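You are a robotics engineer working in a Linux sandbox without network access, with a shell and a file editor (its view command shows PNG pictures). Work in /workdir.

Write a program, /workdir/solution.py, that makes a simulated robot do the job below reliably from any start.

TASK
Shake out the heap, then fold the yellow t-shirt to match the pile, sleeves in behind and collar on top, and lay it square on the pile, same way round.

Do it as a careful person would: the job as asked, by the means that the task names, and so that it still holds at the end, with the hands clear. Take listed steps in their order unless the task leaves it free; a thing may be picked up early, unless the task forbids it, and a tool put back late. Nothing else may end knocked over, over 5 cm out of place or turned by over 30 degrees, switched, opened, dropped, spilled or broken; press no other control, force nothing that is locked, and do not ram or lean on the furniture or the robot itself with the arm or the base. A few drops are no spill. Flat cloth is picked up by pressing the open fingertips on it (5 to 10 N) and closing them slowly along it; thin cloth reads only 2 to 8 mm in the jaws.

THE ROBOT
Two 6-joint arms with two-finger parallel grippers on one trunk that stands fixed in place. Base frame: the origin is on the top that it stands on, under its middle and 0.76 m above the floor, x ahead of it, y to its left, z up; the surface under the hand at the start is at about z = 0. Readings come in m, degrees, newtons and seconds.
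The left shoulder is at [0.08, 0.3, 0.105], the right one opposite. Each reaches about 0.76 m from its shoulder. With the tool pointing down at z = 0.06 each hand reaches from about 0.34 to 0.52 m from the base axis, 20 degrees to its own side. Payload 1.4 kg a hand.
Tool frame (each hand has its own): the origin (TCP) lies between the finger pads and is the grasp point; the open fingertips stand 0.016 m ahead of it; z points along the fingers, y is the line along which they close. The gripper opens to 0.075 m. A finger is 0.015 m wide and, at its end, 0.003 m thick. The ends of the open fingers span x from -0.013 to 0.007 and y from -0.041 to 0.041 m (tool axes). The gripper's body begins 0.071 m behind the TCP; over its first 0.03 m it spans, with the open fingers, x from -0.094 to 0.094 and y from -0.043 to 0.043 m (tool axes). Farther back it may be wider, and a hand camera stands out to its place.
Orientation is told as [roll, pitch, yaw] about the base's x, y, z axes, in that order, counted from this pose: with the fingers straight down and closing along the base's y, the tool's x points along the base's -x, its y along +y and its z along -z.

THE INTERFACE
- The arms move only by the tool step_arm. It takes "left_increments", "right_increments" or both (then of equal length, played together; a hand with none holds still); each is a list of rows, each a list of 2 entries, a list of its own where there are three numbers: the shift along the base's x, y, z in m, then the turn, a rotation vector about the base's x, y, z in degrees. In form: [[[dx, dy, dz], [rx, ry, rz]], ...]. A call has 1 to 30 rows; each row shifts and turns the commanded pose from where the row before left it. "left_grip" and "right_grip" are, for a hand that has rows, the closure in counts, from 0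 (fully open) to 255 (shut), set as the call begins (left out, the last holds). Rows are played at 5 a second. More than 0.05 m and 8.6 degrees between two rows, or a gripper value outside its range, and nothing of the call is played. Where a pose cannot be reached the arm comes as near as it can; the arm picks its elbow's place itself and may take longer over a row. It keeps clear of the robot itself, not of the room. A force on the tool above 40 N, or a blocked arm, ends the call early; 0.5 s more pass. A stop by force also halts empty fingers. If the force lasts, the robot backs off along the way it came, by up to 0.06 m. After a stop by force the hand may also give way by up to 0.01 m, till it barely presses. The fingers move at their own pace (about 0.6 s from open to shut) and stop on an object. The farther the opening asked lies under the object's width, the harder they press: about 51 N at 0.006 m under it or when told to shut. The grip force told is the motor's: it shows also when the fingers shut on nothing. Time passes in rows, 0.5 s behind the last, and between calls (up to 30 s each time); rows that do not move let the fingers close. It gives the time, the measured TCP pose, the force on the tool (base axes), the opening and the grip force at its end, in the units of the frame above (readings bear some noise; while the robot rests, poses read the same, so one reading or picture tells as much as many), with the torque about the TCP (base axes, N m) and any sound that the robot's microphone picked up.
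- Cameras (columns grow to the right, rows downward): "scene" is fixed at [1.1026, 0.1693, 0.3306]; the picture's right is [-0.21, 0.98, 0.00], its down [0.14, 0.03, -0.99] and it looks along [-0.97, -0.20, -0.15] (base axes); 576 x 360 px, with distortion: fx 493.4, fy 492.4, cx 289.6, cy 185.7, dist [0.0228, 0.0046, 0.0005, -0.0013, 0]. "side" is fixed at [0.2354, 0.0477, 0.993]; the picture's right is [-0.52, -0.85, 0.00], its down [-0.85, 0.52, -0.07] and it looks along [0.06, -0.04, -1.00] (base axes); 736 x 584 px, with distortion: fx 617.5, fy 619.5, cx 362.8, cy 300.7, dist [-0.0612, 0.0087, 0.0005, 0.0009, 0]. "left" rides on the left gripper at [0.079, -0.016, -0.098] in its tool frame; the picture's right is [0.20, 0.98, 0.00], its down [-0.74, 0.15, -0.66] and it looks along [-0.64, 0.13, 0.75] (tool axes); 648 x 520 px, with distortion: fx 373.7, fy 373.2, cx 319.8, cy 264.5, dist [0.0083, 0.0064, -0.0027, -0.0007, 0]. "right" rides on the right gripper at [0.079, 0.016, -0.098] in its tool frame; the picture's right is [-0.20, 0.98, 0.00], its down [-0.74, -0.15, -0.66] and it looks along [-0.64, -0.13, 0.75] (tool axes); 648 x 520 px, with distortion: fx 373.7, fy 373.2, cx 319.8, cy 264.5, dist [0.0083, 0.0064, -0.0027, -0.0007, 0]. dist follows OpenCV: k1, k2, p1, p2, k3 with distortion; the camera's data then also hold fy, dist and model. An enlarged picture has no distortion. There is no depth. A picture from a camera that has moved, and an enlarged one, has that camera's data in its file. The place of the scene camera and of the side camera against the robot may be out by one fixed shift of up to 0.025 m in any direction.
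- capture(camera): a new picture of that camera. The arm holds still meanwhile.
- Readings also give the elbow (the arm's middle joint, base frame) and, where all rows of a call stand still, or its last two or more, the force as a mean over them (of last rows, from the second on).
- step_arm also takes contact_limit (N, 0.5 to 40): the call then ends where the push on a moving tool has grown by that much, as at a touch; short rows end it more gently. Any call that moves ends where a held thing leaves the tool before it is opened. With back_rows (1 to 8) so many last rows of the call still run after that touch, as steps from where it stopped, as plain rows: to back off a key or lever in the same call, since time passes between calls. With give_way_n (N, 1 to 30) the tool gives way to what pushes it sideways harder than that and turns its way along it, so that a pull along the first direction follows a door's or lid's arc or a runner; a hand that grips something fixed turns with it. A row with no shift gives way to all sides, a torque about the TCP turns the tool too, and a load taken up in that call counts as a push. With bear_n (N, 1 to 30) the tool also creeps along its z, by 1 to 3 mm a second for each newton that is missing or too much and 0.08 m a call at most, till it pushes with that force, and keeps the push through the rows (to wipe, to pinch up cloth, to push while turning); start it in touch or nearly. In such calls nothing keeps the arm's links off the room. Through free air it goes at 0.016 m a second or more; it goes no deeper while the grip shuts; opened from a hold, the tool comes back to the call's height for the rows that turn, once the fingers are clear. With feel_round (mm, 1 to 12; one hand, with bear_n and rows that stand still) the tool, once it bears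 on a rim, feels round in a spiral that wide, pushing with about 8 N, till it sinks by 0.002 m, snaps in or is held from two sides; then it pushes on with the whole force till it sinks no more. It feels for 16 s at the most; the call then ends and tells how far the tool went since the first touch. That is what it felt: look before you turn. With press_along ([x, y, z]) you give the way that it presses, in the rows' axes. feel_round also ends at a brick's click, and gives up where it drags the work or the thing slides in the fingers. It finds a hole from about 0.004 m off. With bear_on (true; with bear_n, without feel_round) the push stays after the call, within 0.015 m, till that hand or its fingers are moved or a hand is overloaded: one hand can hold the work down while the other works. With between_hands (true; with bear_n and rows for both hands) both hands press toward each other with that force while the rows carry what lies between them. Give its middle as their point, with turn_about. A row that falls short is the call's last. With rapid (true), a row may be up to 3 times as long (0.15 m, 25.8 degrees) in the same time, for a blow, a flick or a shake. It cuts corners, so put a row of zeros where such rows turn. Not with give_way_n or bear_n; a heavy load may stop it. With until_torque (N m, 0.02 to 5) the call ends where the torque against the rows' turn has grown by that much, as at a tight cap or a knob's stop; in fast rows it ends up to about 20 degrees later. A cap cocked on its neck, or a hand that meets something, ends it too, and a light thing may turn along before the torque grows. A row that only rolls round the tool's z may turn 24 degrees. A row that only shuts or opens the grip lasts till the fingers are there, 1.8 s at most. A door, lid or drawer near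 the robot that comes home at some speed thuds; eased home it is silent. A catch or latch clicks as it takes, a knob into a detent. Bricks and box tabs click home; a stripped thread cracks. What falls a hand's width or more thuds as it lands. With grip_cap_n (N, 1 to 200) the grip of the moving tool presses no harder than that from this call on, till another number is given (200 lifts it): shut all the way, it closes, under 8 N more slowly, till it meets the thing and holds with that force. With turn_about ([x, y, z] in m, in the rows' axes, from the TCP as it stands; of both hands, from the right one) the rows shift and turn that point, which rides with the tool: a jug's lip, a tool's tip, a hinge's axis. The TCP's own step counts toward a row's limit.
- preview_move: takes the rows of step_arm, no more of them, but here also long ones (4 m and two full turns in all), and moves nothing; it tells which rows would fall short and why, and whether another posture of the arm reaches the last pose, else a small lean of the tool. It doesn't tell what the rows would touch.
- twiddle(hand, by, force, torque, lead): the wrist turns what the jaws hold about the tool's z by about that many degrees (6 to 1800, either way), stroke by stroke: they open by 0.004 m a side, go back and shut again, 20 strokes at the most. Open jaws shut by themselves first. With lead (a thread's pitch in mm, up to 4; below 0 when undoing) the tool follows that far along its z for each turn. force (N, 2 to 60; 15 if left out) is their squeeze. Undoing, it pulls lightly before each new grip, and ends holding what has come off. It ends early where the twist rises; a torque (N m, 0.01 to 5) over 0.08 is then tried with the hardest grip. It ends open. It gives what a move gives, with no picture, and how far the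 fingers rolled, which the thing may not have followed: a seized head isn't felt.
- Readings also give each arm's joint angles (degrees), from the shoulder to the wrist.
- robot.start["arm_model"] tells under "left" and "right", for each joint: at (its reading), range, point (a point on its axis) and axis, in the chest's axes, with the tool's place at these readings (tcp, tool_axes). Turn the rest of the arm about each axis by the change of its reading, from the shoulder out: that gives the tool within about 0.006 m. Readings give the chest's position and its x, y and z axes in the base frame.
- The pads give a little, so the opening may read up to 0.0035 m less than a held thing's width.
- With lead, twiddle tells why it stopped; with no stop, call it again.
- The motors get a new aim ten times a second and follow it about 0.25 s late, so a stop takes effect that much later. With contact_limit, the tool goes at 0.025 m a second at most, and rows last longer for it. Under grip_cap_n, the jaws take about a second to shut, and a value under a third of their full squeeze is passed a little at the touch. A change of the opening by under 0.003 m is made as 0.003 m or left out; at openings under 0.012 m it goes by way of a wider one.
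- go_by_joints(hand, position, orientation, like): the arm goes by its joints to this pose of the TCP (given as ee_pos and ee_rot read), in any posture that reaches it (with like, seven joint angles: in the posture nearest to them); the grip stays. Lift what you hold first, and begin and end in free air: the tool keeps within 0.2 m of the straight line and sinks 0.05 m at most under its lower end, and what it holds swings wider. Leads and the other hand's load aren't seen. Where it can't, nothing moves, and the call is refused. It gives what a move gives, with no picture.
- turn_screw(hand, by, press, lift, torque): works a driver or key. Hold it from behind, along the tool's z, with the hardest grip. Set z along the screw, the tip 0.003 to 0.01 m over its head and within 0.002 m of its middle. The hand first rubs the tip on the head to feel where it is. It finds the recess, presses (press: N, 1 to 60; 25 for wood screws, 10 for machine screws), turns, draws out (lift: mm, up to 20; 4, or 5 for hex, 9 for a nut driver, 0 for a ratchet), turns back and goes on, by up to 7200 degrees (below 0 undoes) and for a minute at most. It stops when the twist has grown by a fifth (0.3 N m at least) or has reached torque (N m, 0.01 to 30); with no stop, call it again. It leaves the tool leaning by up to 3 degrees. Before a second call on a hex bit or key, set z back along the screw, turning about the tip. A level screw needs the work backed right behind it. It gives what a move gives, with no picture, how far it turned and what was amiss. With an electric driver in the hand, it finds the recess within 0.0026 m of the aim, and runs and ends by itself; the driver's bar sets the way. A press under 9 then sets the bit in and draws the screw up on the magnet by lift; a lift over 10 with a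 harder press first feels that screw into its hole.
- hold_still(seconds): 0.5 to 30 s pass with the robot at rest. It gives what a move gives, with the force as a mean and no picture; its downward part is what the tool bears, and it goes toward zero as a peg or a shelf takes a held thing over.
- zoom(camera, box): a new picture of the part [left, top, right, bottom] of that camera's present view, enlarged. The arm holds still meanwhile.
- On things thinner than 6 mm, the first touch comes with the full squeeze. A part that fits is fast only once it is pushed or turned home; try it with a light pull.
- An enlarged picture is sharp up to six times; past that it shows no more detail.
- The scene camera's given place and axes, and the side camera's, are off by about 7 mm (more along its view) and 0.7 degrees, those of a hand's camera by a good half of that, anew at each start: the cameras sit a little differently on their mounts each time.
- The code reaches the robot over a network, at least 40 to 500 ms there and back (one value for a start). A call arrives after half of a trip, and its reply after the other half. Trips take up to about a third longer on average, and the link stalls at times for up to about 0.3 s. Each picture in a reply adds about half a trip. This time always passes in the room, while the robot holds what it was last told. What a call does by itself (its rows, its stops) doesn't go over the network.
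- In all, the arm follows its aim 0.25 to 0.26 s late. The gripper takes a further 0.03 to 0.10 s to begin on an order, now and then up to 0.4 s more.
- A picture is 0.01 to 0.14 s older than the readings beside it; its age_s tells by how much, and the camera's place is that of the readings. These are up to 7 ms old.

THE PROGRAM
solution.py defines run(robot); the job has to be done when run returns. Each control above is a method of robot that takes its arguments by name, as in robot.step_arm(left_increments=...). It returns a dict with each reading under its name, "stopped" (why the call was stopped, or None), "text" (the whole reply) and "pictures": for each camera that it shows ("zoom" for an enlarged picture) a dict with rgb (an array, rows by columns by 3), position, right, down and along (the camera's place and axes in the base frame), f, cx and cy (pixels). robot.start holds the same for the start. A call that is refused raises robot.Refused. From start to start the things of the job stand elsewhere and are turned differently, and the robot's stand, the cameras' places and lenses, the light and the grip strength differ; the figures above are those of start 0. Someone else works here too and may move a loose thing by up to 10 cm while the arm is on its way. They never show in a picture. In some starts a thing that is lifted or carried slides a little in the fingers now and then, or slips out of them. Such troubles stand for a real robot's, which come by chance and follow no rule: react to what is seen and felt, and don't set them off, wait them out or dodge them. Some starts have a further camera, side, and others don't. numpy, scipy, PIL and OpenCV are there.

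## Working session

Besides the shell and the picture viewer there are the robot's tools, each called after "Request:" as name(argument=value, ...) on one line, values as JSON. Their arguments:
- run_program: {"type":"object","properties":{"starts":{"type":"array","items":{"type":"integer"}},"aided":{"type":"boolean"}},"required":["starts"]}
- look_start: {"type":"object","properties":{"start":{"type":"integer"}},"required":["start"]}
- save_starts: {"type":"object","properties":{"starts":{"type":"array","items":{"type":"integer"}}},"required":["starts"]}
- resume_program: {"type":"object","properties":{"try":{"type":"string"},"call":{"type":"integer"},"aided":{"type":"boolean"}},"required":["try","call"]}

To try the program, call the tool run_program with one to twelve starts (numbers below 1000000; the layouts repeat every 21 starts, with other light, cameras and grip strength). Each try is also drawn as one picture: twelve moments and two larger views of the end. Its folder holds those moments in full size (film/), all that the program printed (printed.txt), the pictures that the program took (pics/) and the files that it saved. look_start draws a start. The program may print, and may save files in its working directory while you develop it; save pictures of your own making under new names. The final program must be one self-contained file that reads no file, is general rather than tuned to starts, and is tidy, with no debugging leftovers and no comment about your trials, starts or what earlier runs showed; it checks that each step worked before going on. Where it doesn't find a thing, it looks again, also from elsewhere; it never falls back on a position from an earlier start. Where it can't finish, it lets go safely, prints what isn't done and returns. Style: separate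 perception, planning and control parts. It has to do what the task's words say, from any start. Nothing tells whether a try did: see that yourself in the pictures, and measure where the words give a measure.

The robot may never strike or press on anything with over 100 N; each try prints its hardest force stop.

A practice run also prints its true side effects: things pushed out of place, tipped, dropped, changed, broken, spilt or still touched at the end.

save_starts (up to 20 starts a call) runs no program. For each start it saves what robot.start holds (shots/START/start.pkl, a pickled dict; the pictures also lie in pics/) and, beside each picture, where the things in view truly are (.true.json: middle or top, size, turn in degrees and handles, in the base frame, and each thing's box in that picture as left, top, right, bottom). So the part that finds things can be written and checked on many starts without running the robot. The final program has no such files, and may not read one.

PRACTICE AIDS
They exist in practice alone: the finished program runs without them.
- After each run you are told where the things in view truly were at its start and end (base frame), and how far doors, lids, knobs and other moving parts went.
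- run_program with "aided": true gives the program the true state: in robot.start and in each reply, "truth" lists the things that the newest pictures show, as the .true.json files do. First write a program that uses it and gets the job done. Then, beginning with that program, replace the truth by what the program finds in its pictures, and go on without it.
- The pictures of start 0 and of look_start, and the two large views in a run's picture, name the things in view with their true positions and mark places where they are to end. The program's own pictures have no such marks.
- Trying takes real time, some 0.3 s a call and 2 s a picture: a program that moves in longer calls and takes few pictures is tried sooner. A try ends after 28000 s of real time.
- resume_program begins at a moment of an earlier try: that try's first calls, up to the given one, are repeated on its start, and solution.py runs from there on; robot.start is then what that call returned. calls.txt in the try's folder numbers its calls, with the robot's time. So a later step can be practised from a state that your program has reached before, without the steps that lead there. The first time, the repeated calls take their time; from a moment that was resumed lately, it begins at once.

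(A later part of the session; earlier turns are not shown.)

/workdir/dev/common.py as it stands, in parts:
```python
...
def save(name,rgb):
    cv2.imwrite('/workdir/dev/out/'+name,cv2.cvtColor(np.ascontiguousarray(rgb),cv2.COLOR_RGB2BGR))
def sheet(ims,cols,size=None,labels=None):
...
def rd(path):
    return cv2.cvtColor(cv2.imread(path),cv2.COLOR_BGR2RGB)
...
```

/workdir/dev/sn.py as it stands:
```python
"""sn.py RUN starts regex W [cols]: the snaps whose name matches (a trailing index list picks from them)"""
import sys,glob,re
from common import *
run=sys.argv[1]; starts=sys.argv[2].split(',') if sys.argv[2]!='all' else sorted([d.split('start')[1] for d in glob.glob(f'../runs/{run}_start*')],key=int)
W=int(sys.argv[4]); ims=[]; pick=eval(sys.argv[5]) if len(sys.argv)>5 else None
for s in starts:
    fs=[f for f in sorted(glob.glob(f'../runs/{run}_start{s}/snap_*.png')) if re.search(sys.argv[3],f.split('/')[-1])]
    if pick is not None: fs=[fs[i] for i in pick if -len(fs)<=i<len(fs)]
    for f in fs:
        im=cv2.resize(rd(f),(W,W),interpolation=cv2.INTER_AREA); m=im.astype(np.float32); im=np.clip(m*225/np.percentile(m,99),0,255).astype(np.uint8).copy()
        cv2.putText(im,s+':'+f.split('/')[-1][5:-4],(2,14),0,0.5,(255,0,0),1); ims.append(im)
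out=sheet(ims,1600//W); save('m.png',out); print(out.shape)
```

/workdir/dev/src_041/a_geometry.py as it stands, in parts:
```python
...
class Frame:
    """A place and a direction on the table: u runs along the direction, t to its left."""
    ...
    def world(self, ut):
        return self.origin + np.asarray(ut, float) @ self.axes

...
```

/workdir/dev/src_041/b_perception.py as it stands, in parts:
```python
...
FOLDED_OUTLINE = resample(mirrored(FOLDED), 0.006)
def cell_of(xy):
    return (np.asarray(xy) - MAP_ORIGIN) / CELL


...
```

Request:
run_program(starts=[3,45,24,35,56,8,18,0,12,1,6,9], aided=true)

```text
start 3: the program ran to its end; ended at 175 s after 81 calls; force stops 0; side effects: none; picture: runs/042_start3/film.png
truly, at the start (base frame, m): yellow t-shirt middle [0.361, -0.055, 0.033], its own corners (two of the hem, then the upper outer ends) [[0.395, 0.014, 0.002], [0.374, -0.035, 0.001], [0.257, -0.037, 0.001], [0.452, -0.043, 0.001]], the middle of its top edge [0.296, -0.103, 0.003], 19% lying open; folded blue t-shirt middle [0.418, -0.363, 0.031], turned 121.0 degrees; folded green t-shirt middle [0.414, -0.354, 0.01], turned 119.0 degrees; glass middle [0.146, -0.525, 0.045], turned 47.0 degrees; water carafe middle [0.225, -0.663, 0.105], turned 45.0 degrees; orange middle [0.419, -0.73, 0.038], turned 48.0 degrees
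truly, at the end (base frame, m): yellow t-shirt middle [0.25, -0.096, 0.009], its own corners (two of the hem, then the upper outer ends) [[0.24, 0.057, 0.007], [0.411, -0.094, 0.002], [0.248, -0.33, 0.001], [0.265, 0.107, 0.01]], the middle of its top edge [0.352, -0.135, 0.006], 48% lying open; folded blue t-shirt middle [0.418, -0.363, 0.031], turned 121.0 degrees; folded green t-shirt middle [0.414, -0.354, 0.01], turned 119.0 degrees; glass middle [0.146, -0.525, 0.045], turned 47.0 degrees

start 45: the program ran to its end; ended at 193 s after 89 calls; force stops 0; side effects: none; picture: runs/042_start45/film.png
truly, at the start (base frame, m): yellow t-shirt middle [0.361, -0.055, 0.033], its own corners (two of the hem, then the upper outer ends) [[0.395, 0.014, 0.002], [0.374, -0.035, 0.001], [0.257, -0.037, 0.001], [0.452, -0.043, 0.001]], the middle of its top edge [0.296, -0.103, 0.003], 19% lying open; folded blue t-shirt middle [0.418, -0.363, 0.031], turned 121.0 degrees; folded green t-shirt middle [0.414, -0.354, 0.01], turned 119.0 degrees; glass middle [0.146, -0.525, 0.045], turned 47.0 degrees
truly, at the end (base frame, m): yellow t-shirt middle [0.425, -0.352, 0.061], its own corners (two of the hem, then the upper outer ends) [[0.364, -0.385, 0.043], [0.362, -0.379, 0.061], [0.389, -0.381, 0.062], [0.461, -0.38, 0.043]], the middle of its top edge [0.335, -0.413, 0.046], 27% lying open; folded blue t-shirt middle [0.418, -0.363, 0.031], turned 121.0 degrees; folded green t-shirt middle [0.414, -0.354, 0.01], turned 119.0 degrees; glass middle [0.146, -0.525, 0.045], turned 47.0 degrees

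start 24: the program ran to its end; ended at 195 s after 99 calls; force stops 0; side effects: none; picture: runs/042_start24/film.png
truly, at the start (base frame, m): yellow t-shirt middle [0.361, -0.055, 0.033], its own corners (two of the hem, then the upper outer ends) [[0.395, 0.014, 0.002], [0.374, -0.035, 0.001], [0.257, -0.037, 0.001], [0.452, -0.043, 0.001]], the middle of its top edge [0.296, -0.103, 0.003], 19% lying open; folded blue t-shirt middle [0.418, -0.363, 0.031], turned 121.0 degrees; folded green t-shirt middle [0.414, -0.354, 0.01], turned 119.0 degrees; glass middle [0.146, -0.525, 0.045], turned 47.0 degrees; water carafe middle [0.225, -0.663, 0.105], turned 45.0 degrees
truly, at the end (base frame, m): yellow t-shirt middle [0.418, -0.366, 0.056], its own corners (two of the hem, then the upper outer ends) [[0.376, -0.39, 0.043], [0.324, -0.381, 0.05], [0.382, -0.425, 0.047], [0.469, -0.391, 0.043]], the middle of its top edge [0.318, -0.434, 0.034], 30% lying open; folded blue t-shirt middle [0.418, -0.363, 0.031], turned 122.0 degrees; folded green t-shirt middle [0.414, -0.354, 0.01], turned 119.0 degrees; glass middle [0.146, -0.525, 0.045], turned 47.0 degrees

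start 35: the program ran to its end; ended at 157 s after 81 calls; force stops 0; side effects: none; picture: runs/042_start35/film.png
truly, at the start (base frame, m): yellow t-shirt middle [0.453, 0.13, 0.033], its own corners (two of the hem, then the upper outer ends) [[0.42, 0.199, 0.002], [0.446, 0.152, 0.001], [0.374, 0.059, 0.001], [0.5, 0.209, 0.001]], the middle of its top edge [0.45, 0.049, 0.003], 19% lying open; glass middle [0.645, -0.332, 0.045], turned 103.0 degrees; water carafe middle [0.778, -0.36, 0.105], turned 90.0 degrees
truly, at the end (base frame, m): yellow t-shirt middle [0.759, -0.001, 0.061], its own corners (two of the hem, then the upper outer ends) [[0.715, -0.083, 0.043], [0.693, -0.058, 0.055], [0.796, -0.008, 0.074], [0.767, -0.025, 0.042]], the middle of its top edge [0.743, -0.107, 0.047], 24% lying open; glass middle [0.645, -0.332, 0.045], turned 103.0 degrees

start 56: the program ran to its end; ended at 199 s after 91 calls; force stops 0; side effects: none; picture: runs/042_start56/film.png
truly, at the start (base frame, m): yellow t-shirt middle [0.453, 0.13, 0.033], its own corners (two of the hem, then the upper outer ends) [[0.42, 0.199, 0.002], [0.446, 0.152, 0.001], [0.374, 0.059, 0.001], [0.5, 0.209, 0.001]], the middle of its top edge [0.45, 0.049, 0.003], 19% lying open; glass middle [0.645, -0.332, 0.045], turned 103.0 degrees
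truly, at the end (base frame, m): yellow t-shirt middle [0.273, -0.04, 0.011], its own corners (two of the hem, then the upper outer ends) [[0.435, 0.05, 0.009], [0.36, -0.156, 0.005], [0.337, -0.145, 0.033], [0.212, 0.187, 0.001]], the middle of its top edge [0.349, -0.014, 0.007], 47% lying open; glass middle [0.645, -0.332, 0.045], turned 103.0 degrees

start 8: the program ran to its end; ended at 205 s after 93 calls; force stops 0; side effects: none; picture: runs/042_start8/film.png
truly, at the start (base frame, m): yellow t-shirt middle [0.425, 0.108, 0.033], its own corners (two of the hem, then the upper outer ends) [[0.418, 0.184, 0.002], [0.426, 0.131, 0.001], [0.327, 0.068, 0.001], [0.497, 0.165, 0.001]], the middle of its top edge [0.395, 0.032, 0.003], 19% lying open; glass middle [0.66, -0.348, 0.045], turned 90.0 degrees; water carafe middle [0.778, -0.36, 0.105], turned 90.0 degrees; folded blue t-shirt middle [0.713, -0.03, 0.031], turned 169.0 degrees; folded green t-shirt middle [0.701, -0.027, 0.01], turned 166.0 degrees
truly, at the end (base frame, m): yellow t-shirt middle [0.702, -0.014, 0.058], its own corners (two of the hem, then the upper outer ends) [[0.683, -0.072, 0.043], [0.619, -0.091, 0.048], [0.723, -0.068, 0.054], [0.73, 0.003, 0.043]], the middle of its top edge [0.685, -0.124, 0.046], 27% lying open; glass middle [0.66, -0.348, 0.045], turned 90.0 degrees

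start 18: the program ran to its end; ended at 216 s after 108 calls; force stops 0; side effects: none; picture: runs/042_start18/film.png
truly, at the start (base frame, m): yellow t-shirt middle [0.346, -0.015, 0.033], its own corners (two of the hem, then the upper outer ends) [[0.412, 0.024, 0.002], [0.367, -0.006, 0.001], [0.268, 0.057, 0.001], [0.429, -0.055, 0.001]], the middle of its top edge [0.265, -0.02, 0.003], 19% lying open; folded blue t-shirt middle [0.426, -0.307, 0.031], turned 126.0 degrees; folded green t-shirt middle [0.419, -0.295, 0.01], turned 123.0 degrees; glass middle [0.142, -0.511, 0.045], turned 28.0 degrees; water carafe middle [0.225, -0.593, 0.105], turned 45.0 degrees
truly, at the end (base frame, m): yellow t-shirt middle [0.435, -0.301, 0.057], its own corners (two of the hem, then the upper outer ends) [[0.371, -0.289, 0.043], [0.356, -0.306, 0.05], [0.406, -0.37, 0.049], [0.417, -0.257, 0.042]], the middle of its top edge [0.337, -0.377, 0.044], 28% lying open; folded blue t-shirt middle [0.426, -0.307, 0.031], turned 126.0 degrees; folded green t-shirt middle [0.419, -0.295, 0.01], turned 123.0 degrees; water carafe middle [0.225, -0.593, 0.105], turned 45.0 degrees; glass middle [0.142, -0.511, 0.045], turned 28.0 degrees

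start 0: the program ran to its end; ended at 226 s after 95 calls; force stops 0; side effects: none; picture: runs/042_start0/film.png
truly, at the start (base frame, m): yellow t-shirt middle [0.313, 0.003, 0.033], its own corners (two of the hem, then the upper outer ends) [[0.352, 0.069, 0.002], [0.328, 0.021, 0.001], [0.21, 0.028, 0.001], [0.405, 0.008, 0.001]], the middle of its top edge [0.245, -0.041, 0.003], 19% lying open; folded blue t-shirt middle [0.313, -0.337, 0.031], turned 136.0 degrees; folded green t-shirt middle [0.307, -0.33, 0.01], turned 133.0 degrees; orange middle [0.349, -0.659, 0.038], turned 48.0 degrees; glass middle [0.074, -0.478, 0.045], turned 34.0 degrees; water carafe middle [0.154, -0.593, 0.105], turned 45.0 degrees; fruit bowl middle [0.317, -0.677, 0.036], turned 45.0 degrees; apple middle [0.291, -0.704, 0.037], turned 46.0 degrees
truly, at the end (base frame, m): yellow t-shirt middle [0.262, 0.011, 0.017], its own corners (two of the hem, then the upper outer ends) [[0.282, 0.217, 0.004], [0.218, 0.107, 0.001], [0.296, -0.056, 0.003], [0.347, 0.086, 0.001]], the middle of its top edge [0.296, -0.15, 0.008], 37% lying open; folded blue t-shirt middle [0.312, -0.337, 0.031], turned 136.0 degrees; folded green t-shirt middle [0.307, -0.33, 0.01], turned 133.0 degrees; water carafe middle [0.154, -0.593, 0.105], turned 45.0 degrees; glass middle [0.074, -0.478, 0.045], turned 34.0 degrees

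start 12: the program ran to its end; ended at 190 s after 81 calls; force stops 0; side effects: none; picture: runs/042_start12/film.png
truly, at the start (base frame, m): yellow t-shirt middle [0.287, -0.062, 0.033], its own corners (two of the hem, then the upper outer ends) [[0.316, 0.009, 0.002], [0.298, -0.042, 0.001], [0.181, -0.051, 0.001], [0.377, -0.044, 0.001]], the middle of its top edge [0.225, -0.114, 0.003], 19% lying open; folded blue t-shirt middle [0.325, -0.364, 0.031], turned 166.0 degrees; folded green t-shirt middle [0.316, -0.357, 0.01], turned 163.0 degrees; glass middle [0.075, -0.583, 0.045], turned 27.0 degrees; water carafe middle [0.154, -0.663, 0.105], turned 45.0 degrees; orange middle [0.349, -0.73, 0.038], turned 48.0 degrees
truly, at the end (base frame, m): yellow t-shirt middle [0.203, -0.014, 0.013], its own corners (two of the hem, then the upper outer ends) [[0.197, 0.133, 0.002], [0.291, -0.031, 0.002], [0.15, -0.136, 0.035], [0.204, 0.174, 0.02]], the middle of its top edge [0.286, -0.057, 0.016], 38% lying open; folded blue t-shirt middle [0.325, -0.364, 0.031], turned 166.0 degrees; folded green t-shirt middle [0.316, -0.357, 0.01], turned 163.0 degrees

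start 1: the program ran to its end; ended at 177 s after 86 calls; force stops 0; side effects: none; picture: runs/042_start1/film.png
truly, at the start (base frame, m): yellow t-shirt middle [0.291, -0.066, 0.033], its own corners (two of the hem, then the upper outer ends) [[0.31, 0.008, 0.002], [0.3, -0.045, 0.001], [0.185, -0.07, 0.001], [0.378, -0.036, 0.001]], the middle of its top edge [0.237, -0.127, 0.003], 19% lying open; folded blue t-shirt middle [0.344, -0.373, 0.031], turned 142.0 degrees; folded green t-shirt middle [0.339, -0.371, 0.01], turned 139.0 degrees; glass middle [0.082, -0.536, 0.045], turned 69.0 degrees
truly, at the end (base frame, m): yellow t-shirt middle [0.254, -0.046, 0.009], its own corners (two of the hem, then the upper outer ends) [[0.225, 0.151, 0.039], [0.437, 0.083, 0.027], [0.394, -0.199, 0.001], [0.086, -0.108, 0.002]], the middle of its top edge [0.199, -0.196, 0.002], 71% lying open; folded blue t-shirt middle [0.344, -0.373, 0.031], turned 142.0 degrees; folded green t-shirt middle [0.339, -0.371, 0.01], turned 139.0 degrees

start 6: the program ran to its end; ended at 212 s after 94 calls; force stops 0; side effects: none; picture: runs/042_start6/film.png
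truly, at the start (base frame, m): yellow t-shirt middle [0.198, 0.059, 0.033], its own corners (two of the hem, then the upper outer ends) [[0.131, 0.022, 0.002], [0.176, 0.05, 0.001], [0.273, -0.016, 0.001], [0.117, 0.102, 0.001]], the middle of its top edge [0.279, 0.061, 0.003], 19% lying open; folded blue t-shirt middle [0.307, 0.287, 0.031], turned -88.0 degrees; folded green t-shirt middle [0.307, 0.279, 0.01], turned -90.0 degrees; glass middle [0.631, 0.273, 0.045], turned 171.0 degrees; water carafe middle [0.66, 0.378, 0.105], turned 180.0 degrees; orange middle [0.57, 0.563, 0.038], turned -177.0 degrees; fruit bowl middle [0.605, 0.553, 0.036], turned -180.0 degrees
truly, at the end (base frame, m): yellow t-shirt middle [0.316, -0.144, 0.022], its own corners (two of the hem, then the upper outer ends) [[0.335, -0.061, 0.013], [0.325, -0.113, 0.016], [0.293, -0.089, 0.011], [0.274, 0.01, 0.011]], the middle of its top edge [0.339, -0.088, 0.001], 26% lying open; folded blue t-shirt middle [0.307, 0.288, 0.031], turned -89.0 degrees; folded green t-shirt middle [0.306, 0.279, 0.01], turned -91.0 degrees; water carafe middle [0.66, 0.378, 0.105], turned 180.0 degrees; glass middle [0.631, 0.273, 0.045], turned 171.0 degrees

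start 9: the program ran to its end; ended at 192 s after 98 calls; force stops 0; side effects: none; picture: runs/042_start9/film.png
truly, at the start (base frame, m): yellow t-shirt middle [0.233, 0.053, 0.033], its own corners (two of the hem, then the upper outer ends) [[0.158, 0.07, 0.002], [0.211, 0.061, 0.001], [0.239, -0.053, 0.001], [0.201, 0.138, 0.001]], the middle of its top edge [0.294, 0.0, 0.003], 19% lying open; folded blue t-shirt middle [0.35, 0.301, 0.031], turned -72.0 degrees; folded green t-shirt middle [0.352, 0.296, 0.01], turned -74.0 degrees; glass middle [0.648, 0.258, 0.045], turned -163.0 degrees; water carafe middle [0.66, 0.378, 0.105], turned 180.0 degrees; orange middle [0.57, 0.563, 0.038], turned -177.0 degrees; fruit bowl middle [0.605, 0.553, 0.036], turned -180.0 degrees; apple middle [0.642, 0.554, 0.037], turned -179.0 degrees
truly, at the end (base frame, m): yellow t-shirt middle [0.343, 0.298, 0.057], its own corners (two of the hem, then the upper outer ends) [[0.438, 0.324, 0.048], [0.441, 0.314, 0.052], [0.324, 0.346, 0.056], [0.402, 0.274, 0.043]], the middle of its top edge [0.443, 0.32, 0.056], 26% lying open; folded blue t-shirt middle [0.35, 0.301, 0.031], turned -72.0 degrees; folded green t-shirt middle [0.352, 0.296, 0.01], turned -74.0 degrees; water carafe middle [0.66, 0.378, 0.105], turned 180.0 degrees; glass middle [0.648, 0.258, 0.045], turned -163.0 degrees
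```

```bash
cd /workdir/dev; for s in 3 45 24 35 56 8 18 0 12 1 6 9; do echo "== $s: $(grep -E 'MOVE|none|find_halved|DONE|worst_of|Traceback|Error|INSPECT|untid' ../runs/042_start$s/log.txt | awk '{ if($1=="MOVE") printf "%s ",$2; else if($1=="none") printf "(%s) ",$2; else if($1=="find_halved") printf "H "; else if($1=="worst_of") printf "w%.2f ",$2; else printf "%s%s ",$1,$2 }')"; done; cat story.py | head -40
```

```text
== 3: draw shake shake-hem halve H draw shake 
== 45: draw shake shake-hem halve H wrap w0.91 w0.82 w0.64 INSPECT['right', untidiness0.4986 DONETrue w0.73 
== 24: draw shake shake-hem halve H wrap w1.18 w0.45 INSPECT['right', untidiness0.8739 DONETrue w0.82 
== 35: draw shake shake-hem halve H wrap w0.09 INSPECT['right', untidiness1.1162 DONEFalse w0.82 
== 56: draw shake shake-hem halve H (wrap) draw shake 
== 8: draw shake shake-hem halve H wrap w1.55 w0.82 w0.55 INSPECT['side'] untidiness0.9442 DONETrue w1.36 draw 
== 18: draw shake (shake-hem) shake shake-hem halve H wrap w1.64 w0.73 w0.45 INSPECT['side'] untidiness0.5332 DONETrue w0.45 
== 0: draw shake shake-hem halve H wrap w1.36 w0.45 INSPECT['side'] untidiness0.473 DONETrue w1.09 draw 
== 12: draw shake draw shake draw shake 
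== 1: draw shake shake-hem (shake-hem) shake-hem shake-hem (shake-hem) shake-hem 
== 6: draw shake shake-hem halve H wrap w0.82 w0.64 INSPECT['left', untidiness0.6192 DONETrue w0.45 draw 
== 9: draw shake shake-hem halve H wrap w0.00 INSPECT['left', untidiness0.5519 DONETrue w1.91 
"""story.py RUN STARTS [W] [box] [from]: one row of maps per start, each labelled with the move that led to it"""
import sys,glob,re
from common import *
run=sys.argv[1]; starts=sys.argv[2].split(',') if sys.argv[2]!='all' else sorted([d.split('start')[1] for d in glob.glob(f'../runs/{run}_start*')],key=int)
W=int(sys.argv[3]) if len(sys.argv)>3 else 200; x0,x1,y0,y1=eval(sys.argv[4]) if len(sys.argv)>4 and sys.argv[4] else (0.08,0.68,-0.36,0.28)
sel=eval(sys.argv[5]) if len(sys.argv)>5 else slice(1,None); cols=1600//W; rows=[]
for s in starts:
    d=f'../runs/{run}_start{s}'; lab={}; last=''
    for l in open(d+'/log.txt'):
        m=re.match(r'\s+plan_(\w+) \((\[.*?\]),(None)?',l)
        if m and not m[3]: last=m[1][:5]+re.sub(r"[\[\]']",'',m[2])
        m=re.match(r'\s+MOVE (\S*)',l)
        if m: last=m[1]
        m=re.match(r'\s+LOOK (\d+)',l)
        if m: lab[int(m[1])]=last; last=''
    ims=[]
    for f in sorted(glob.glob(d+'/map_*.png'))[sel]:
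        im=rd(f)[int((x0+0.1)/0.002):int((x1+0.1)/0.002),int((y0+0.7)/0.002):int((y1+0.7)/0.002)][::-1,::-1]; n=int(f[-7:-4])
        im=cv2.resize(im,(W,int(W*im.shape[0]/im.shape[1])),interpolation=cv2.INTER_AREA if W<im.shape[1] else cv2.INTER_CUBIC); cv2.putText(im,f'{s}:{n} {lab.get(n,"")}',(2,12),0,0.45,(255,0,0),1); ims.append(im)
    if not ims: continue
    if len(sys.argv)>6: rows+=ims
    else: rows+=ims+[np.zeros_like(ims[0])]*(-len(ims)%cols)
out=sheet(rows,cols); save('m.png',out); print(out.shape)
```

```bash
cd /workdir/dev; python3 story.py 042 3,56,12,1 190
```

```text
(708, 1520, 3)
```

View /workdir/dev/out/m.png

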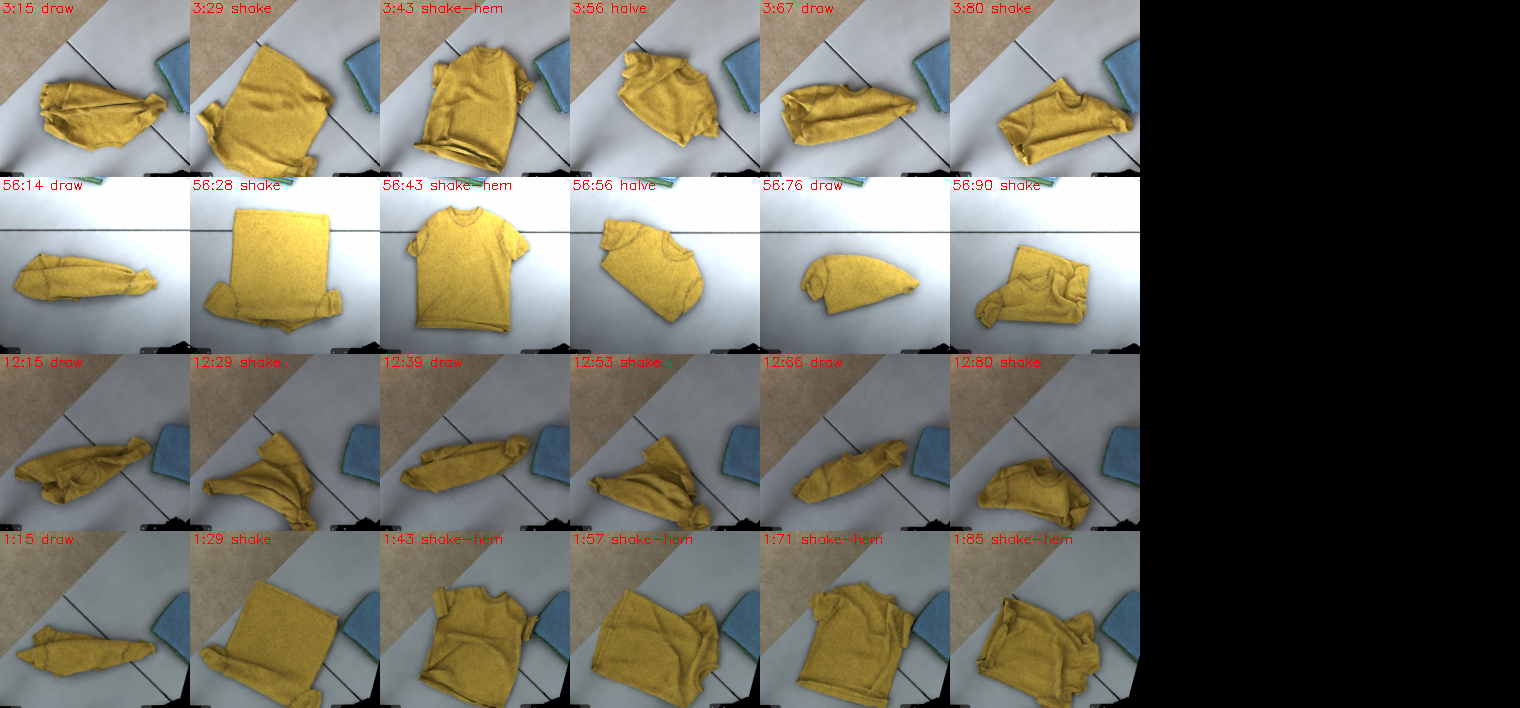

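```bash
cd /workdir/dev; for s in 3 56; do echo == $s; grep -E "find_halved|find_laid|find_pile|none|suited" ../runs/042_start$s/log.txt | cut -c1-200 | tail -14; done; for s in 12 1; do echo == $s; grep -E "find_collar|find_laid|find_edges|none|MOVE|LOOK" ../runs/042_start$s/log.txt | sed 's/TRUTH.*open/ open/' | cut -c1-170; done
```

```text
== 3
    suited (['right'],0.35)
    suited (['left','right'],0.1399)
    suited (['left','right'],0.5978)
    find_laid [([0.518,-0.091],166.2),0.396,0.1437,0.9872,0.1374]
    suited (['left','right'],0.1193)
    find_halved [([0.449,-0.126],143.4),0.2472,[0.142,0.138],0.0066,0.1427,0.1005]
    suited (['right'],0.3336)
    suited (['left','right'],0.029)
== 56
    suited (['right'],0.7493)
    suited (['left','right'],0.1271)
    suited (['left','right'],0.3211)
    find_laid [([0.576,-0.006],179.2),0.4084,0.1556,1.0,0.0389]
    suited (['left','right'],0.1386)
    find_halved [([0.454,-0.09],140.8),0.2351,[0.154,0.162],0.0014,0.0794,0.0351]
    find_pile None
    find_pile [([0.724,-0.118],83.6),1.0,0.0021,True]
    find_pile [([0.745,-0.117],79.8),0.8906,0.0043,True]
    suited (['left','right'],274.9685)
    none wrap   cpu 12.5 None
    suited (['right'],0.352)
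    suited (['left','right'],0.3805)
== 12
    LOOK 4 views 1 area 0.0250 centre [0.296, -0.056] shift [0.0, 0.0]  open 0.19 neck [0.225, -0.114, 0.003] own [[0.316, 0.009, 0.002], [0.298, -0.042, 0.001], [0.181, 
    find_collar [([0.196,-0.077],24.0),1.7255,0.0468]
    MOVE draw   cpu 0.5 {'r': [[0.2,-0.06,0.0,21.8,19.45,-0.03],[0.35,-0.19,0.02,108.37,0.64,-4.17]]}
    LOOK 15 views 1 area 0.0505 centre [0.289, 0.009] shift [-0.005, 0.005]  open 0.38 neck [0.277, -0.001, 0.031] own [[0.248, 0.221, 0.003], [0.264, 0.081, 0.037], [0.3
    find_collar [([0.378,-0.144],-151.2),2.3453,0.0084]
    MOVE shake   cpu 3.3 {'l': [[0.27,0.19,0.0,9.91,10.45,-0.0],[0.22,0.2,0.01,-24.12,-5.15,-1.06]],'r': [[0.33,-0.16,0.0,9.91,0.0,0.0],[0.08,-0.11,0.01,-24.0,-15.0,0.0]]
    LOOK 29 views 1 area 0.0553 centre [0.24, -0.007] shift [-0.007, 0.005]  open 0.4 neck [0.163, -0.129, 0.002] own [[0.207, 0.231, 0.002], [0.298, 0.021, 0.002], [0.08
    find_collar [([0.176,-0.129],78.2),2.3427,0.0475]
    MOVE draw   cpu 0.5 {'r': [[0.08,-0.12,0.0,9.96,14.07,-0.01],[0.36,-0.19,0.02,108.34,0.56,-4.26]]}
    LOOK 39 views 1 area 0.0459 centre [0.307, -0.007] shift [-0.009, 0.005]  open 0.34 neck [0.284, -0.105, 0.002] own [[0.244, 0.204, 0.008], [0.263, 0.009, 0.002], [0.
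    find_collar [([0.298,-0.16],36.4),1.6065,0.0202]
    MOVE shake   cpu 4.9 {'l': [[0.25,0.17,0.0,11.95,7.89,-0.0],[0.22,0.18,0.01,-24.08,-4.95,-1.41]],'r': [[0.32,-0.16,0.0,11.94,0.0,0.0],[0.09,-0.11,0.01,-24.0,-15.0,0.0
    LOOK 53 views 1 area 0.0591 centre [0.226, -0.023] shift [-0.01, 0.004]  open 0.42 neck [0.15, -0.124, 0.002] own [[0.233, 0.212, 0.002], [0.273, -0.013, 0.002], [0.1
    find_collar [([0.372,-0.006],-142.9),2.1991,0.0162]
    MOVE draw   cpu 0.6 {'r': [[0.11,-0.18,0.0,6.07,-15.27,0.01],[0.35,-0.19,0.02,108.18,0.36,-1.81]]}
    LOOK 66 views 1 area 0.0371 centre [0.279, -0.026] shift [-0.013, 0.004]  open 0.27 neck [0.314, -0.07, 0.012] own [[0.2, 0.156, 0.002], [0.287, 0.007, 0.002], [0.356
    find_collar [([0.347,-0.047],-172.1),3.1829,0.0218]
    MOVE shake   cpu 3.0 {'l': [[0.21,0.13,0.0,17.75,8.5,0.06],[0.2,0.16,0.01,-21.5,-6.39,-3.17]],'r': [[0.3,-0.17,0.0,17.93,0.0,0.0],[0.09,-0.12,0.01,-21.0,-15.0,-0.0]]}
    LOOK 80 views 1 area 0.0536 centre [0.209, -0.017] shift [-0.013, 0.004]  open 0.38 neck [0.286, -0.057, 0.016] own [[0.197, 0.133, 0.002], [0.291, -0.031, 0.002], [0
== 1
    LOOK 4 views 1 area 0.0257 centre [0.277, -0.056] shift [0.0, 0.0]  open 0.19 neck [0.237, -0.127, 0.003] own [[0.31, 0.008, 0.002], [0.3, -0.045, 0.001], [0.185, -0.
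    find_collar [([0.177,-0.092],29.2),2.1915,0.0333]
    MOVE draw   cpu 0.5 {'r': [[0.18,-0.07,0.0,33.81,21.07,-0.02],[0.28,-0.21,0.02,96.04,0.07,-0.18]]}
    LOOK 15 views 1 area 0.0440 centre [0.268, 0.007] shift [0.003, -0.0]  open 0.32 neck [0.213, -0.018, 0.004] own [[0.33, 0.163, 0.004], [0.333, 0.071, 0.015], [0.278,
    find_collar [([0.2,0.116],-21.9),1.5692,0.0132]
    MOVE shake   cpu 1.8 {'l': [[0.26,0.18,0.0,2.36,12.65,-0.04],[0.25,0.21,0.01,-27.05,-7.38,0.36]],'r': [[0.27,-0.21,0.0,2.31,4.59,0.01],[0.08,-0.12,0.01,-27.0,-15.0,-0
    LOOK 29 views 1 area 0.1166 centre [0.283, -0.017] shift [0.006, 0.001]  open 0.79 neck [0.193, 0.028, 0.003] own [[0.515, 0.041, -0.004], [0.385, -0.226, 0.012], [0.
    find_collar [([0.297,0.173],-169.5),1.9806,0.0331]
    find_edges [[2.2637,[[0.386,-0.219],[0.509,0.048]]],[0.3886,[[0.26,0.245],[0.118,0.007]]]]
    MOVE shake-hem   cpu 1.6 {'l': [[0.48,0.02,0.0,-103.6,25.17,0.07],[0.19,0.12,0.01,-98.28,13.46,5.04]],'r': [[0.38,-0.2,0.0,55.59,2.31,-0.04],[0.1,-0.11,0.01,60.81,11.
    LOOK 43 views 1 area 0.1117 centre [0.289, -0.047] shift [0.007, 0.002]  open 0.75 neck [0.441, -0.089, 0.006] own [[0.199, 0.126, 0.036], [0.075, -0.125, 0.015], [0.
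    find_collar [([0.474,-0.102],163.6),2.6842,0.0101]
    find_edges [[2.6257,[[0.179,0.146],[0.069,-0.124]]],[2.0475,[[0.179,0.146],[0.087,-0.141]]]]
    none shake-hem   cpu 0.0 None
    MOVE shake-hem   cpu 1.8 {'l': [[0.08,-0.13,0.0,-4.96,-16.32,-0.03],[0.22,0.18,0.01,-104.11,3.31,14.28]],'r': [[0.39,-0.21,0.0,135.01,-0.1,-0.0],[0.09,-0.11,0.01,55.9
    LOOK 57 views 1 area 0.1139 centre [0.28, -0.016] shift [0.009, 0.005]  open 0.76 neck [0.188, -0.19, 0.003] own [[0.483, 0.077, 0.012], [0.212, 0.194, 0.012], [0.125
    find_collar [([0.185,-0.189],47.4),2.645,0.0594]
    find_edges [[1.7748,[[0.48,0.089],[0.21,0.203]]],[1.6598,[[0.21,0.203],[0.084,-0.116]]]]
    MOVE shake-hem   cpu 2.5 {'l': [[0.22,0.19,0.0,2.16,19.64,0.07],[0.17,0.12,0.01,-94.75,12.82,2.62]],'r': [[0.43,0.07,0.0,164.25,-5.93,-0.15],[0.09,-0.11,0.01,61.94,10
    LOOK 71 views 1 area 0.1138 centre [0.293, -0.045] shift [0.007, 0.003]  open 0.76 neck [0.473, -0.128, 0.002] own [[0.111, -0.161, 0.026], [0.183, 0.124, 0.024], [0.
    find_collar [([0.481,-0.122],156.8),3.2533,0.0135]
    find_edges [[2.165,[[0.165,0.152],[0.08,-0.142]]],[0.9287,[[0.464,0.088],[0.165,0.152]]]]
    none shake-hem   cpu 0.0 None
    MOVE shake-hem   cpu 2.3 {'l': [[0.1,-0.14,0.0,-6.17,-16.45,-0.04],[0.22,0.16,0.01,-102.46,5.84,11.01]],'r': [[0.38,-0.2,0.0,118.03,2.55,0.0],[0.1,-0.11,0.01,58.45,7.
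    LOOK 85 views 1 area 0.1042 centre [0.262, -0.028] shift [0.008, 0.004]  open 0.71 neck [0.199, -0.196, 0.002] own [[0.225, 0.151, 0.039], [0.437, 0.083, 0.027], [0.3
```

```bash
cd /workdir/dev; cat ends.py | head -30; python3 ends.py 042 45,24,35,8,18,0,6,9 200; cp out/m.png out/m1.png; python3 sn.py 042 45,24,35,8,18,0,6,9 end 200;  for s in 45 24 35 8 18 0 6 9; do echo "== $s $(grep -E 'find_package' ../runs/042_start$s/log.txt | tail -1) $(grep -E 'find_pile' ../runs/042_start$s/log.txt | tail -1) $(grep -B12 DONE ../runs/042_start$s/log.txt | grep -o 'top [0-9.]*' | tail -1)"; done
```

```text
"""ends.py RUN STARTS W: the halved shirt in its own frame and the state after each wrap in the pile's frame (truth in green)"""
import sys,glob,re
from plib2 import *
run=sys.argv[1]; W=int(sys.argv[3]); ims=[]
starts=sys.argv[2].split(',') if sys.argv[2]!='all' else sorted([d.split('start')[1] for d in glob.glob(f'../runs/{run}_start*')],key=int)
def crop(d,n,F,R,text):
    g=(np.arange(W)+0.5)/W*2*R-R; T,U=np.meshgrid(g,g); c=m.cell_of(F.world(np.dstack([U+0.1115,T]))).astype(np.float32)
    im=cv2.remap(rd(d+'map_%03d.png'%n),c[...,1],c[...,0],cv2.INTER_CUBIC).astype(np.float32); im=np.clip(im*230/np.percentile(im,99),0,255).astype(np.uint8).copy()
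    cv2.polylines(im,[np.round((m.FOLDED_OUTLINE[:,::-1]-(0,0.1115)+R)/2/R*W).astype(np.int32)],True,(255,0,0),1); cv2.putText(im,text,(2,12),0,0.45,(0,0,255),1); return im
for s in starts:
    d=f'../runs/{run}_start{s}/'; last=''; n=0; pile=None
    for l in open(d+'log.txt'):
        mm=re.match(r'\s+MOVE (\S+)',l)
        if mm: last=mm[1]
        mm=re.match(r'\s+HOLD (\d+) \(\[([-\d.]+), ([-\d.]+)\], ([-\d.]+)\)',l)
        if mm: pile=m.Frame((float(mm[2]),float(mm[3])),float(mm[4]))
        mm=re.match(r'\s+find_halved \[\(\[([-\d.]+),([-\d.]+)\],([-\d.]+)\)',l)
        if mm and 'nohalf' not in sys.argv: ims.append(crop(d,n,m.Frame((float(mm[1]),float(mm[2])),float(mm[3])),0.23,f'{s}:{n} halved'))
        mm=re.match(r'\s+LOOK (\d+)',l)
        if mm:
            n=int(mm[1]); top=re.search(r'top ([\d.]+)',l)
            if last=='wrap' and pile: ims.append(crop(d,n,pile,0.17,f'{s}:{n} top {top and top[1]}')); last=''
save('m.png',sheet(ims,1600//W))
(400, 1600, 3)
== 45     find_package [([0.334,-0.417],33.5),0.2286,0.1826,0.0072,0.004,0]     find_pile [([0.322,-0.42],31.4),0.7422,0.0017,True] top 0.1
== 24     find_package [([0.32,-0.432],29.0),0.2388,0.1925,0.0076,0.007,0.0124]     find_pile [([0.315,-0.428],30.2),0.6875,0.0018,True] top 0.093
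== 35     find_package [([0.74,-0.102],77.9),0.2509,0.1818,0.006,0.0047,0.0124]     find_pile [([0.733,-0.117],78.8),0.7578,0.0017,True] top 0.093
== 8     find_package [([0.691,-0.13],83.0),0.2193,0.2089,0.009,0.0076,0.0068]     find_pile [([0.694,-0.139],78.8),1.0,0.0021,True] top 0.096
== 18     find_package [([0.344,-0.369],38.0),0.2339,0.1895,0.0078,0.0043,0]     find_pile [([0.337,-0.368],36.3),0.8359,0.0014,True] top 0.089
== 0     find_package [([0.243,-0.396],50.2),0.2241,0.1866,0.0075,0.0038,0]     find_pile [([0.239,-0.404],46.8),1.0,0.0026,True] top 0.08
== 6     find_package [([0.419,0.311],-178.2),0.2366,0.1901,0.0084,0.005,0]     find_pile [([0.415,0.296],-177.8),0.875,0.0013,True] top 0.084
== 9     find_package [([0.457,0.331],-165.8),0.2164,0.1753,0.0035,0.0044,0]     find_pile [([0.454,0.334],-162.4),0.7891,0.005,True] top 0.081
```

View /workdir/dev/out/m1.png

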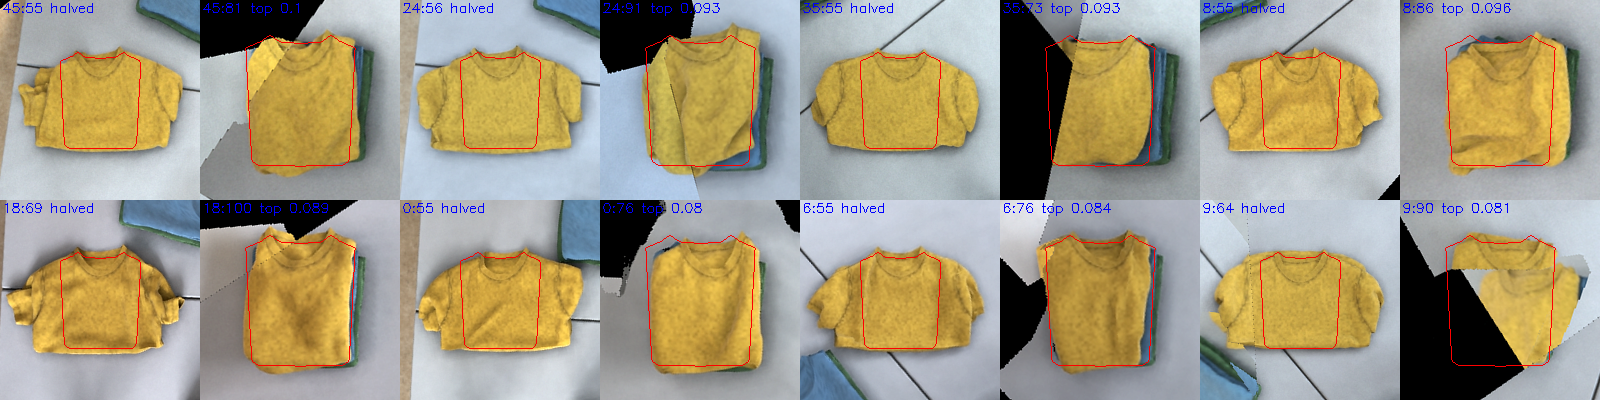

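View /workdir/dev/out/m.png

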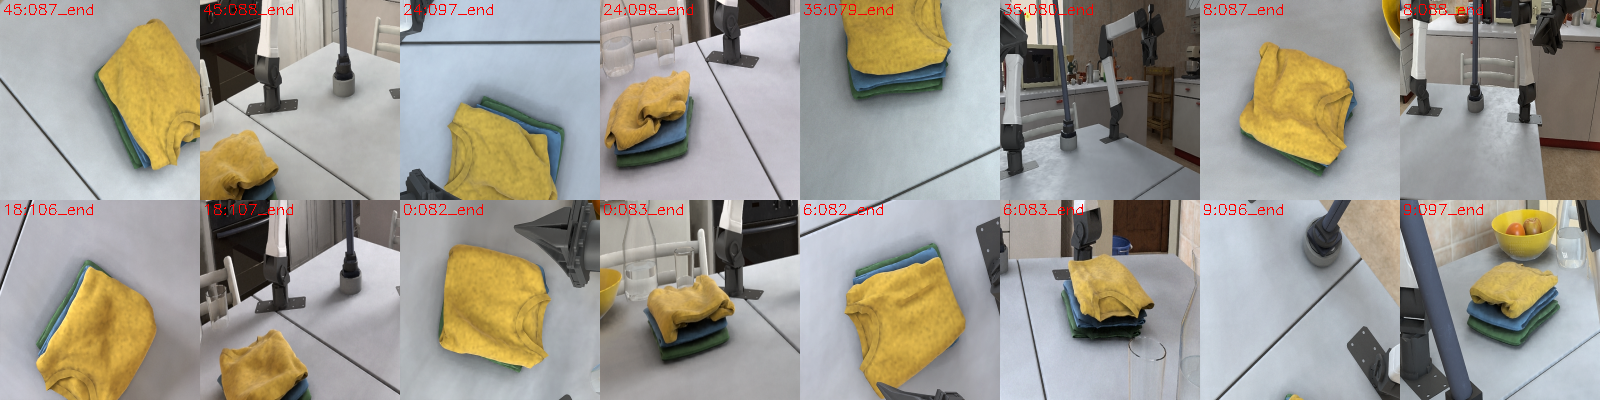

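```bash
cd /workdir/dev; ls ../runs/042_start45/film ../runs/042_start45/ | tr '\n' ' '; cat > insp.py <<'EOF'
import sys,glob,re
from plib2 import *
run=sys.argv[1]; W=int(sys.argv[3]); ims=[]
for s in sys.argv[2].split(','):
    d=f'../runs/{run}_start{s}/'
    F=[m.Frame(*eval(l.split('find_pile')[1])[0]) for l in open(d+'log.txt') if l.strip().startswith('find_pile [')][-1]
    for f in sorted(glob.glob(d+'insp_*.png')):
        R=0.16; g=(np.arange(W)+0.5)/W*2*R-R; T,U=np.meshgrid(g,g); c=m.cell_of(F.world(np.dstack([U+0.1115,T]))).astype(np.float32)
        im=cv2.remap(rd(f),c[...,1],c[...,0],cv2.INTER_CUBIC).astype(np.float32); im=np.clip(im*230/np.percentile(im,99),0,255).astype(np.uint8).copy()
        cv2.polylines(im,[np.round((m.FOLDED_OUTLINE[:,::-1]-(0,0.1115)+R)/2/R*W).astype(np.int32)],True,(255,0,0),1); cv2.putText(im,s,(2,12),0,0.45,(0,0,255),1); ims.append(im)
save('m.png',sheet(ims,1280//W))
EOF
python3 insp.py 042 45,24,35,8,18,0,6,9 320
```

```text
../runs/042_start45/: calls.txt film film.png hlab_067.npz hlab_071.npz hlab_075.npz hold_067.png hold_071.png hold_075.png insp_086.png lab_004.npz lab_015.npz lab_028.npz lab_042.npz lab_055.npz lab_081.npz log.txt map_004.png map_015.png map_028.png map_042.png map_055.png map_081.png pics printed.txt snap_068_hold.png snap_072_hold.png snap_076_hold.png snap_087_end.png snap_088_end.png solution.py  ../runs/042_start45/film: 00_0s.png 01_14s.png 02_41s.png 03_54s.png 04_66s.png 05_85s.png 06_101s.png 07_121s.png 08_135s.png 09_152s.png 10_188s.png 11_193s.png 
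```

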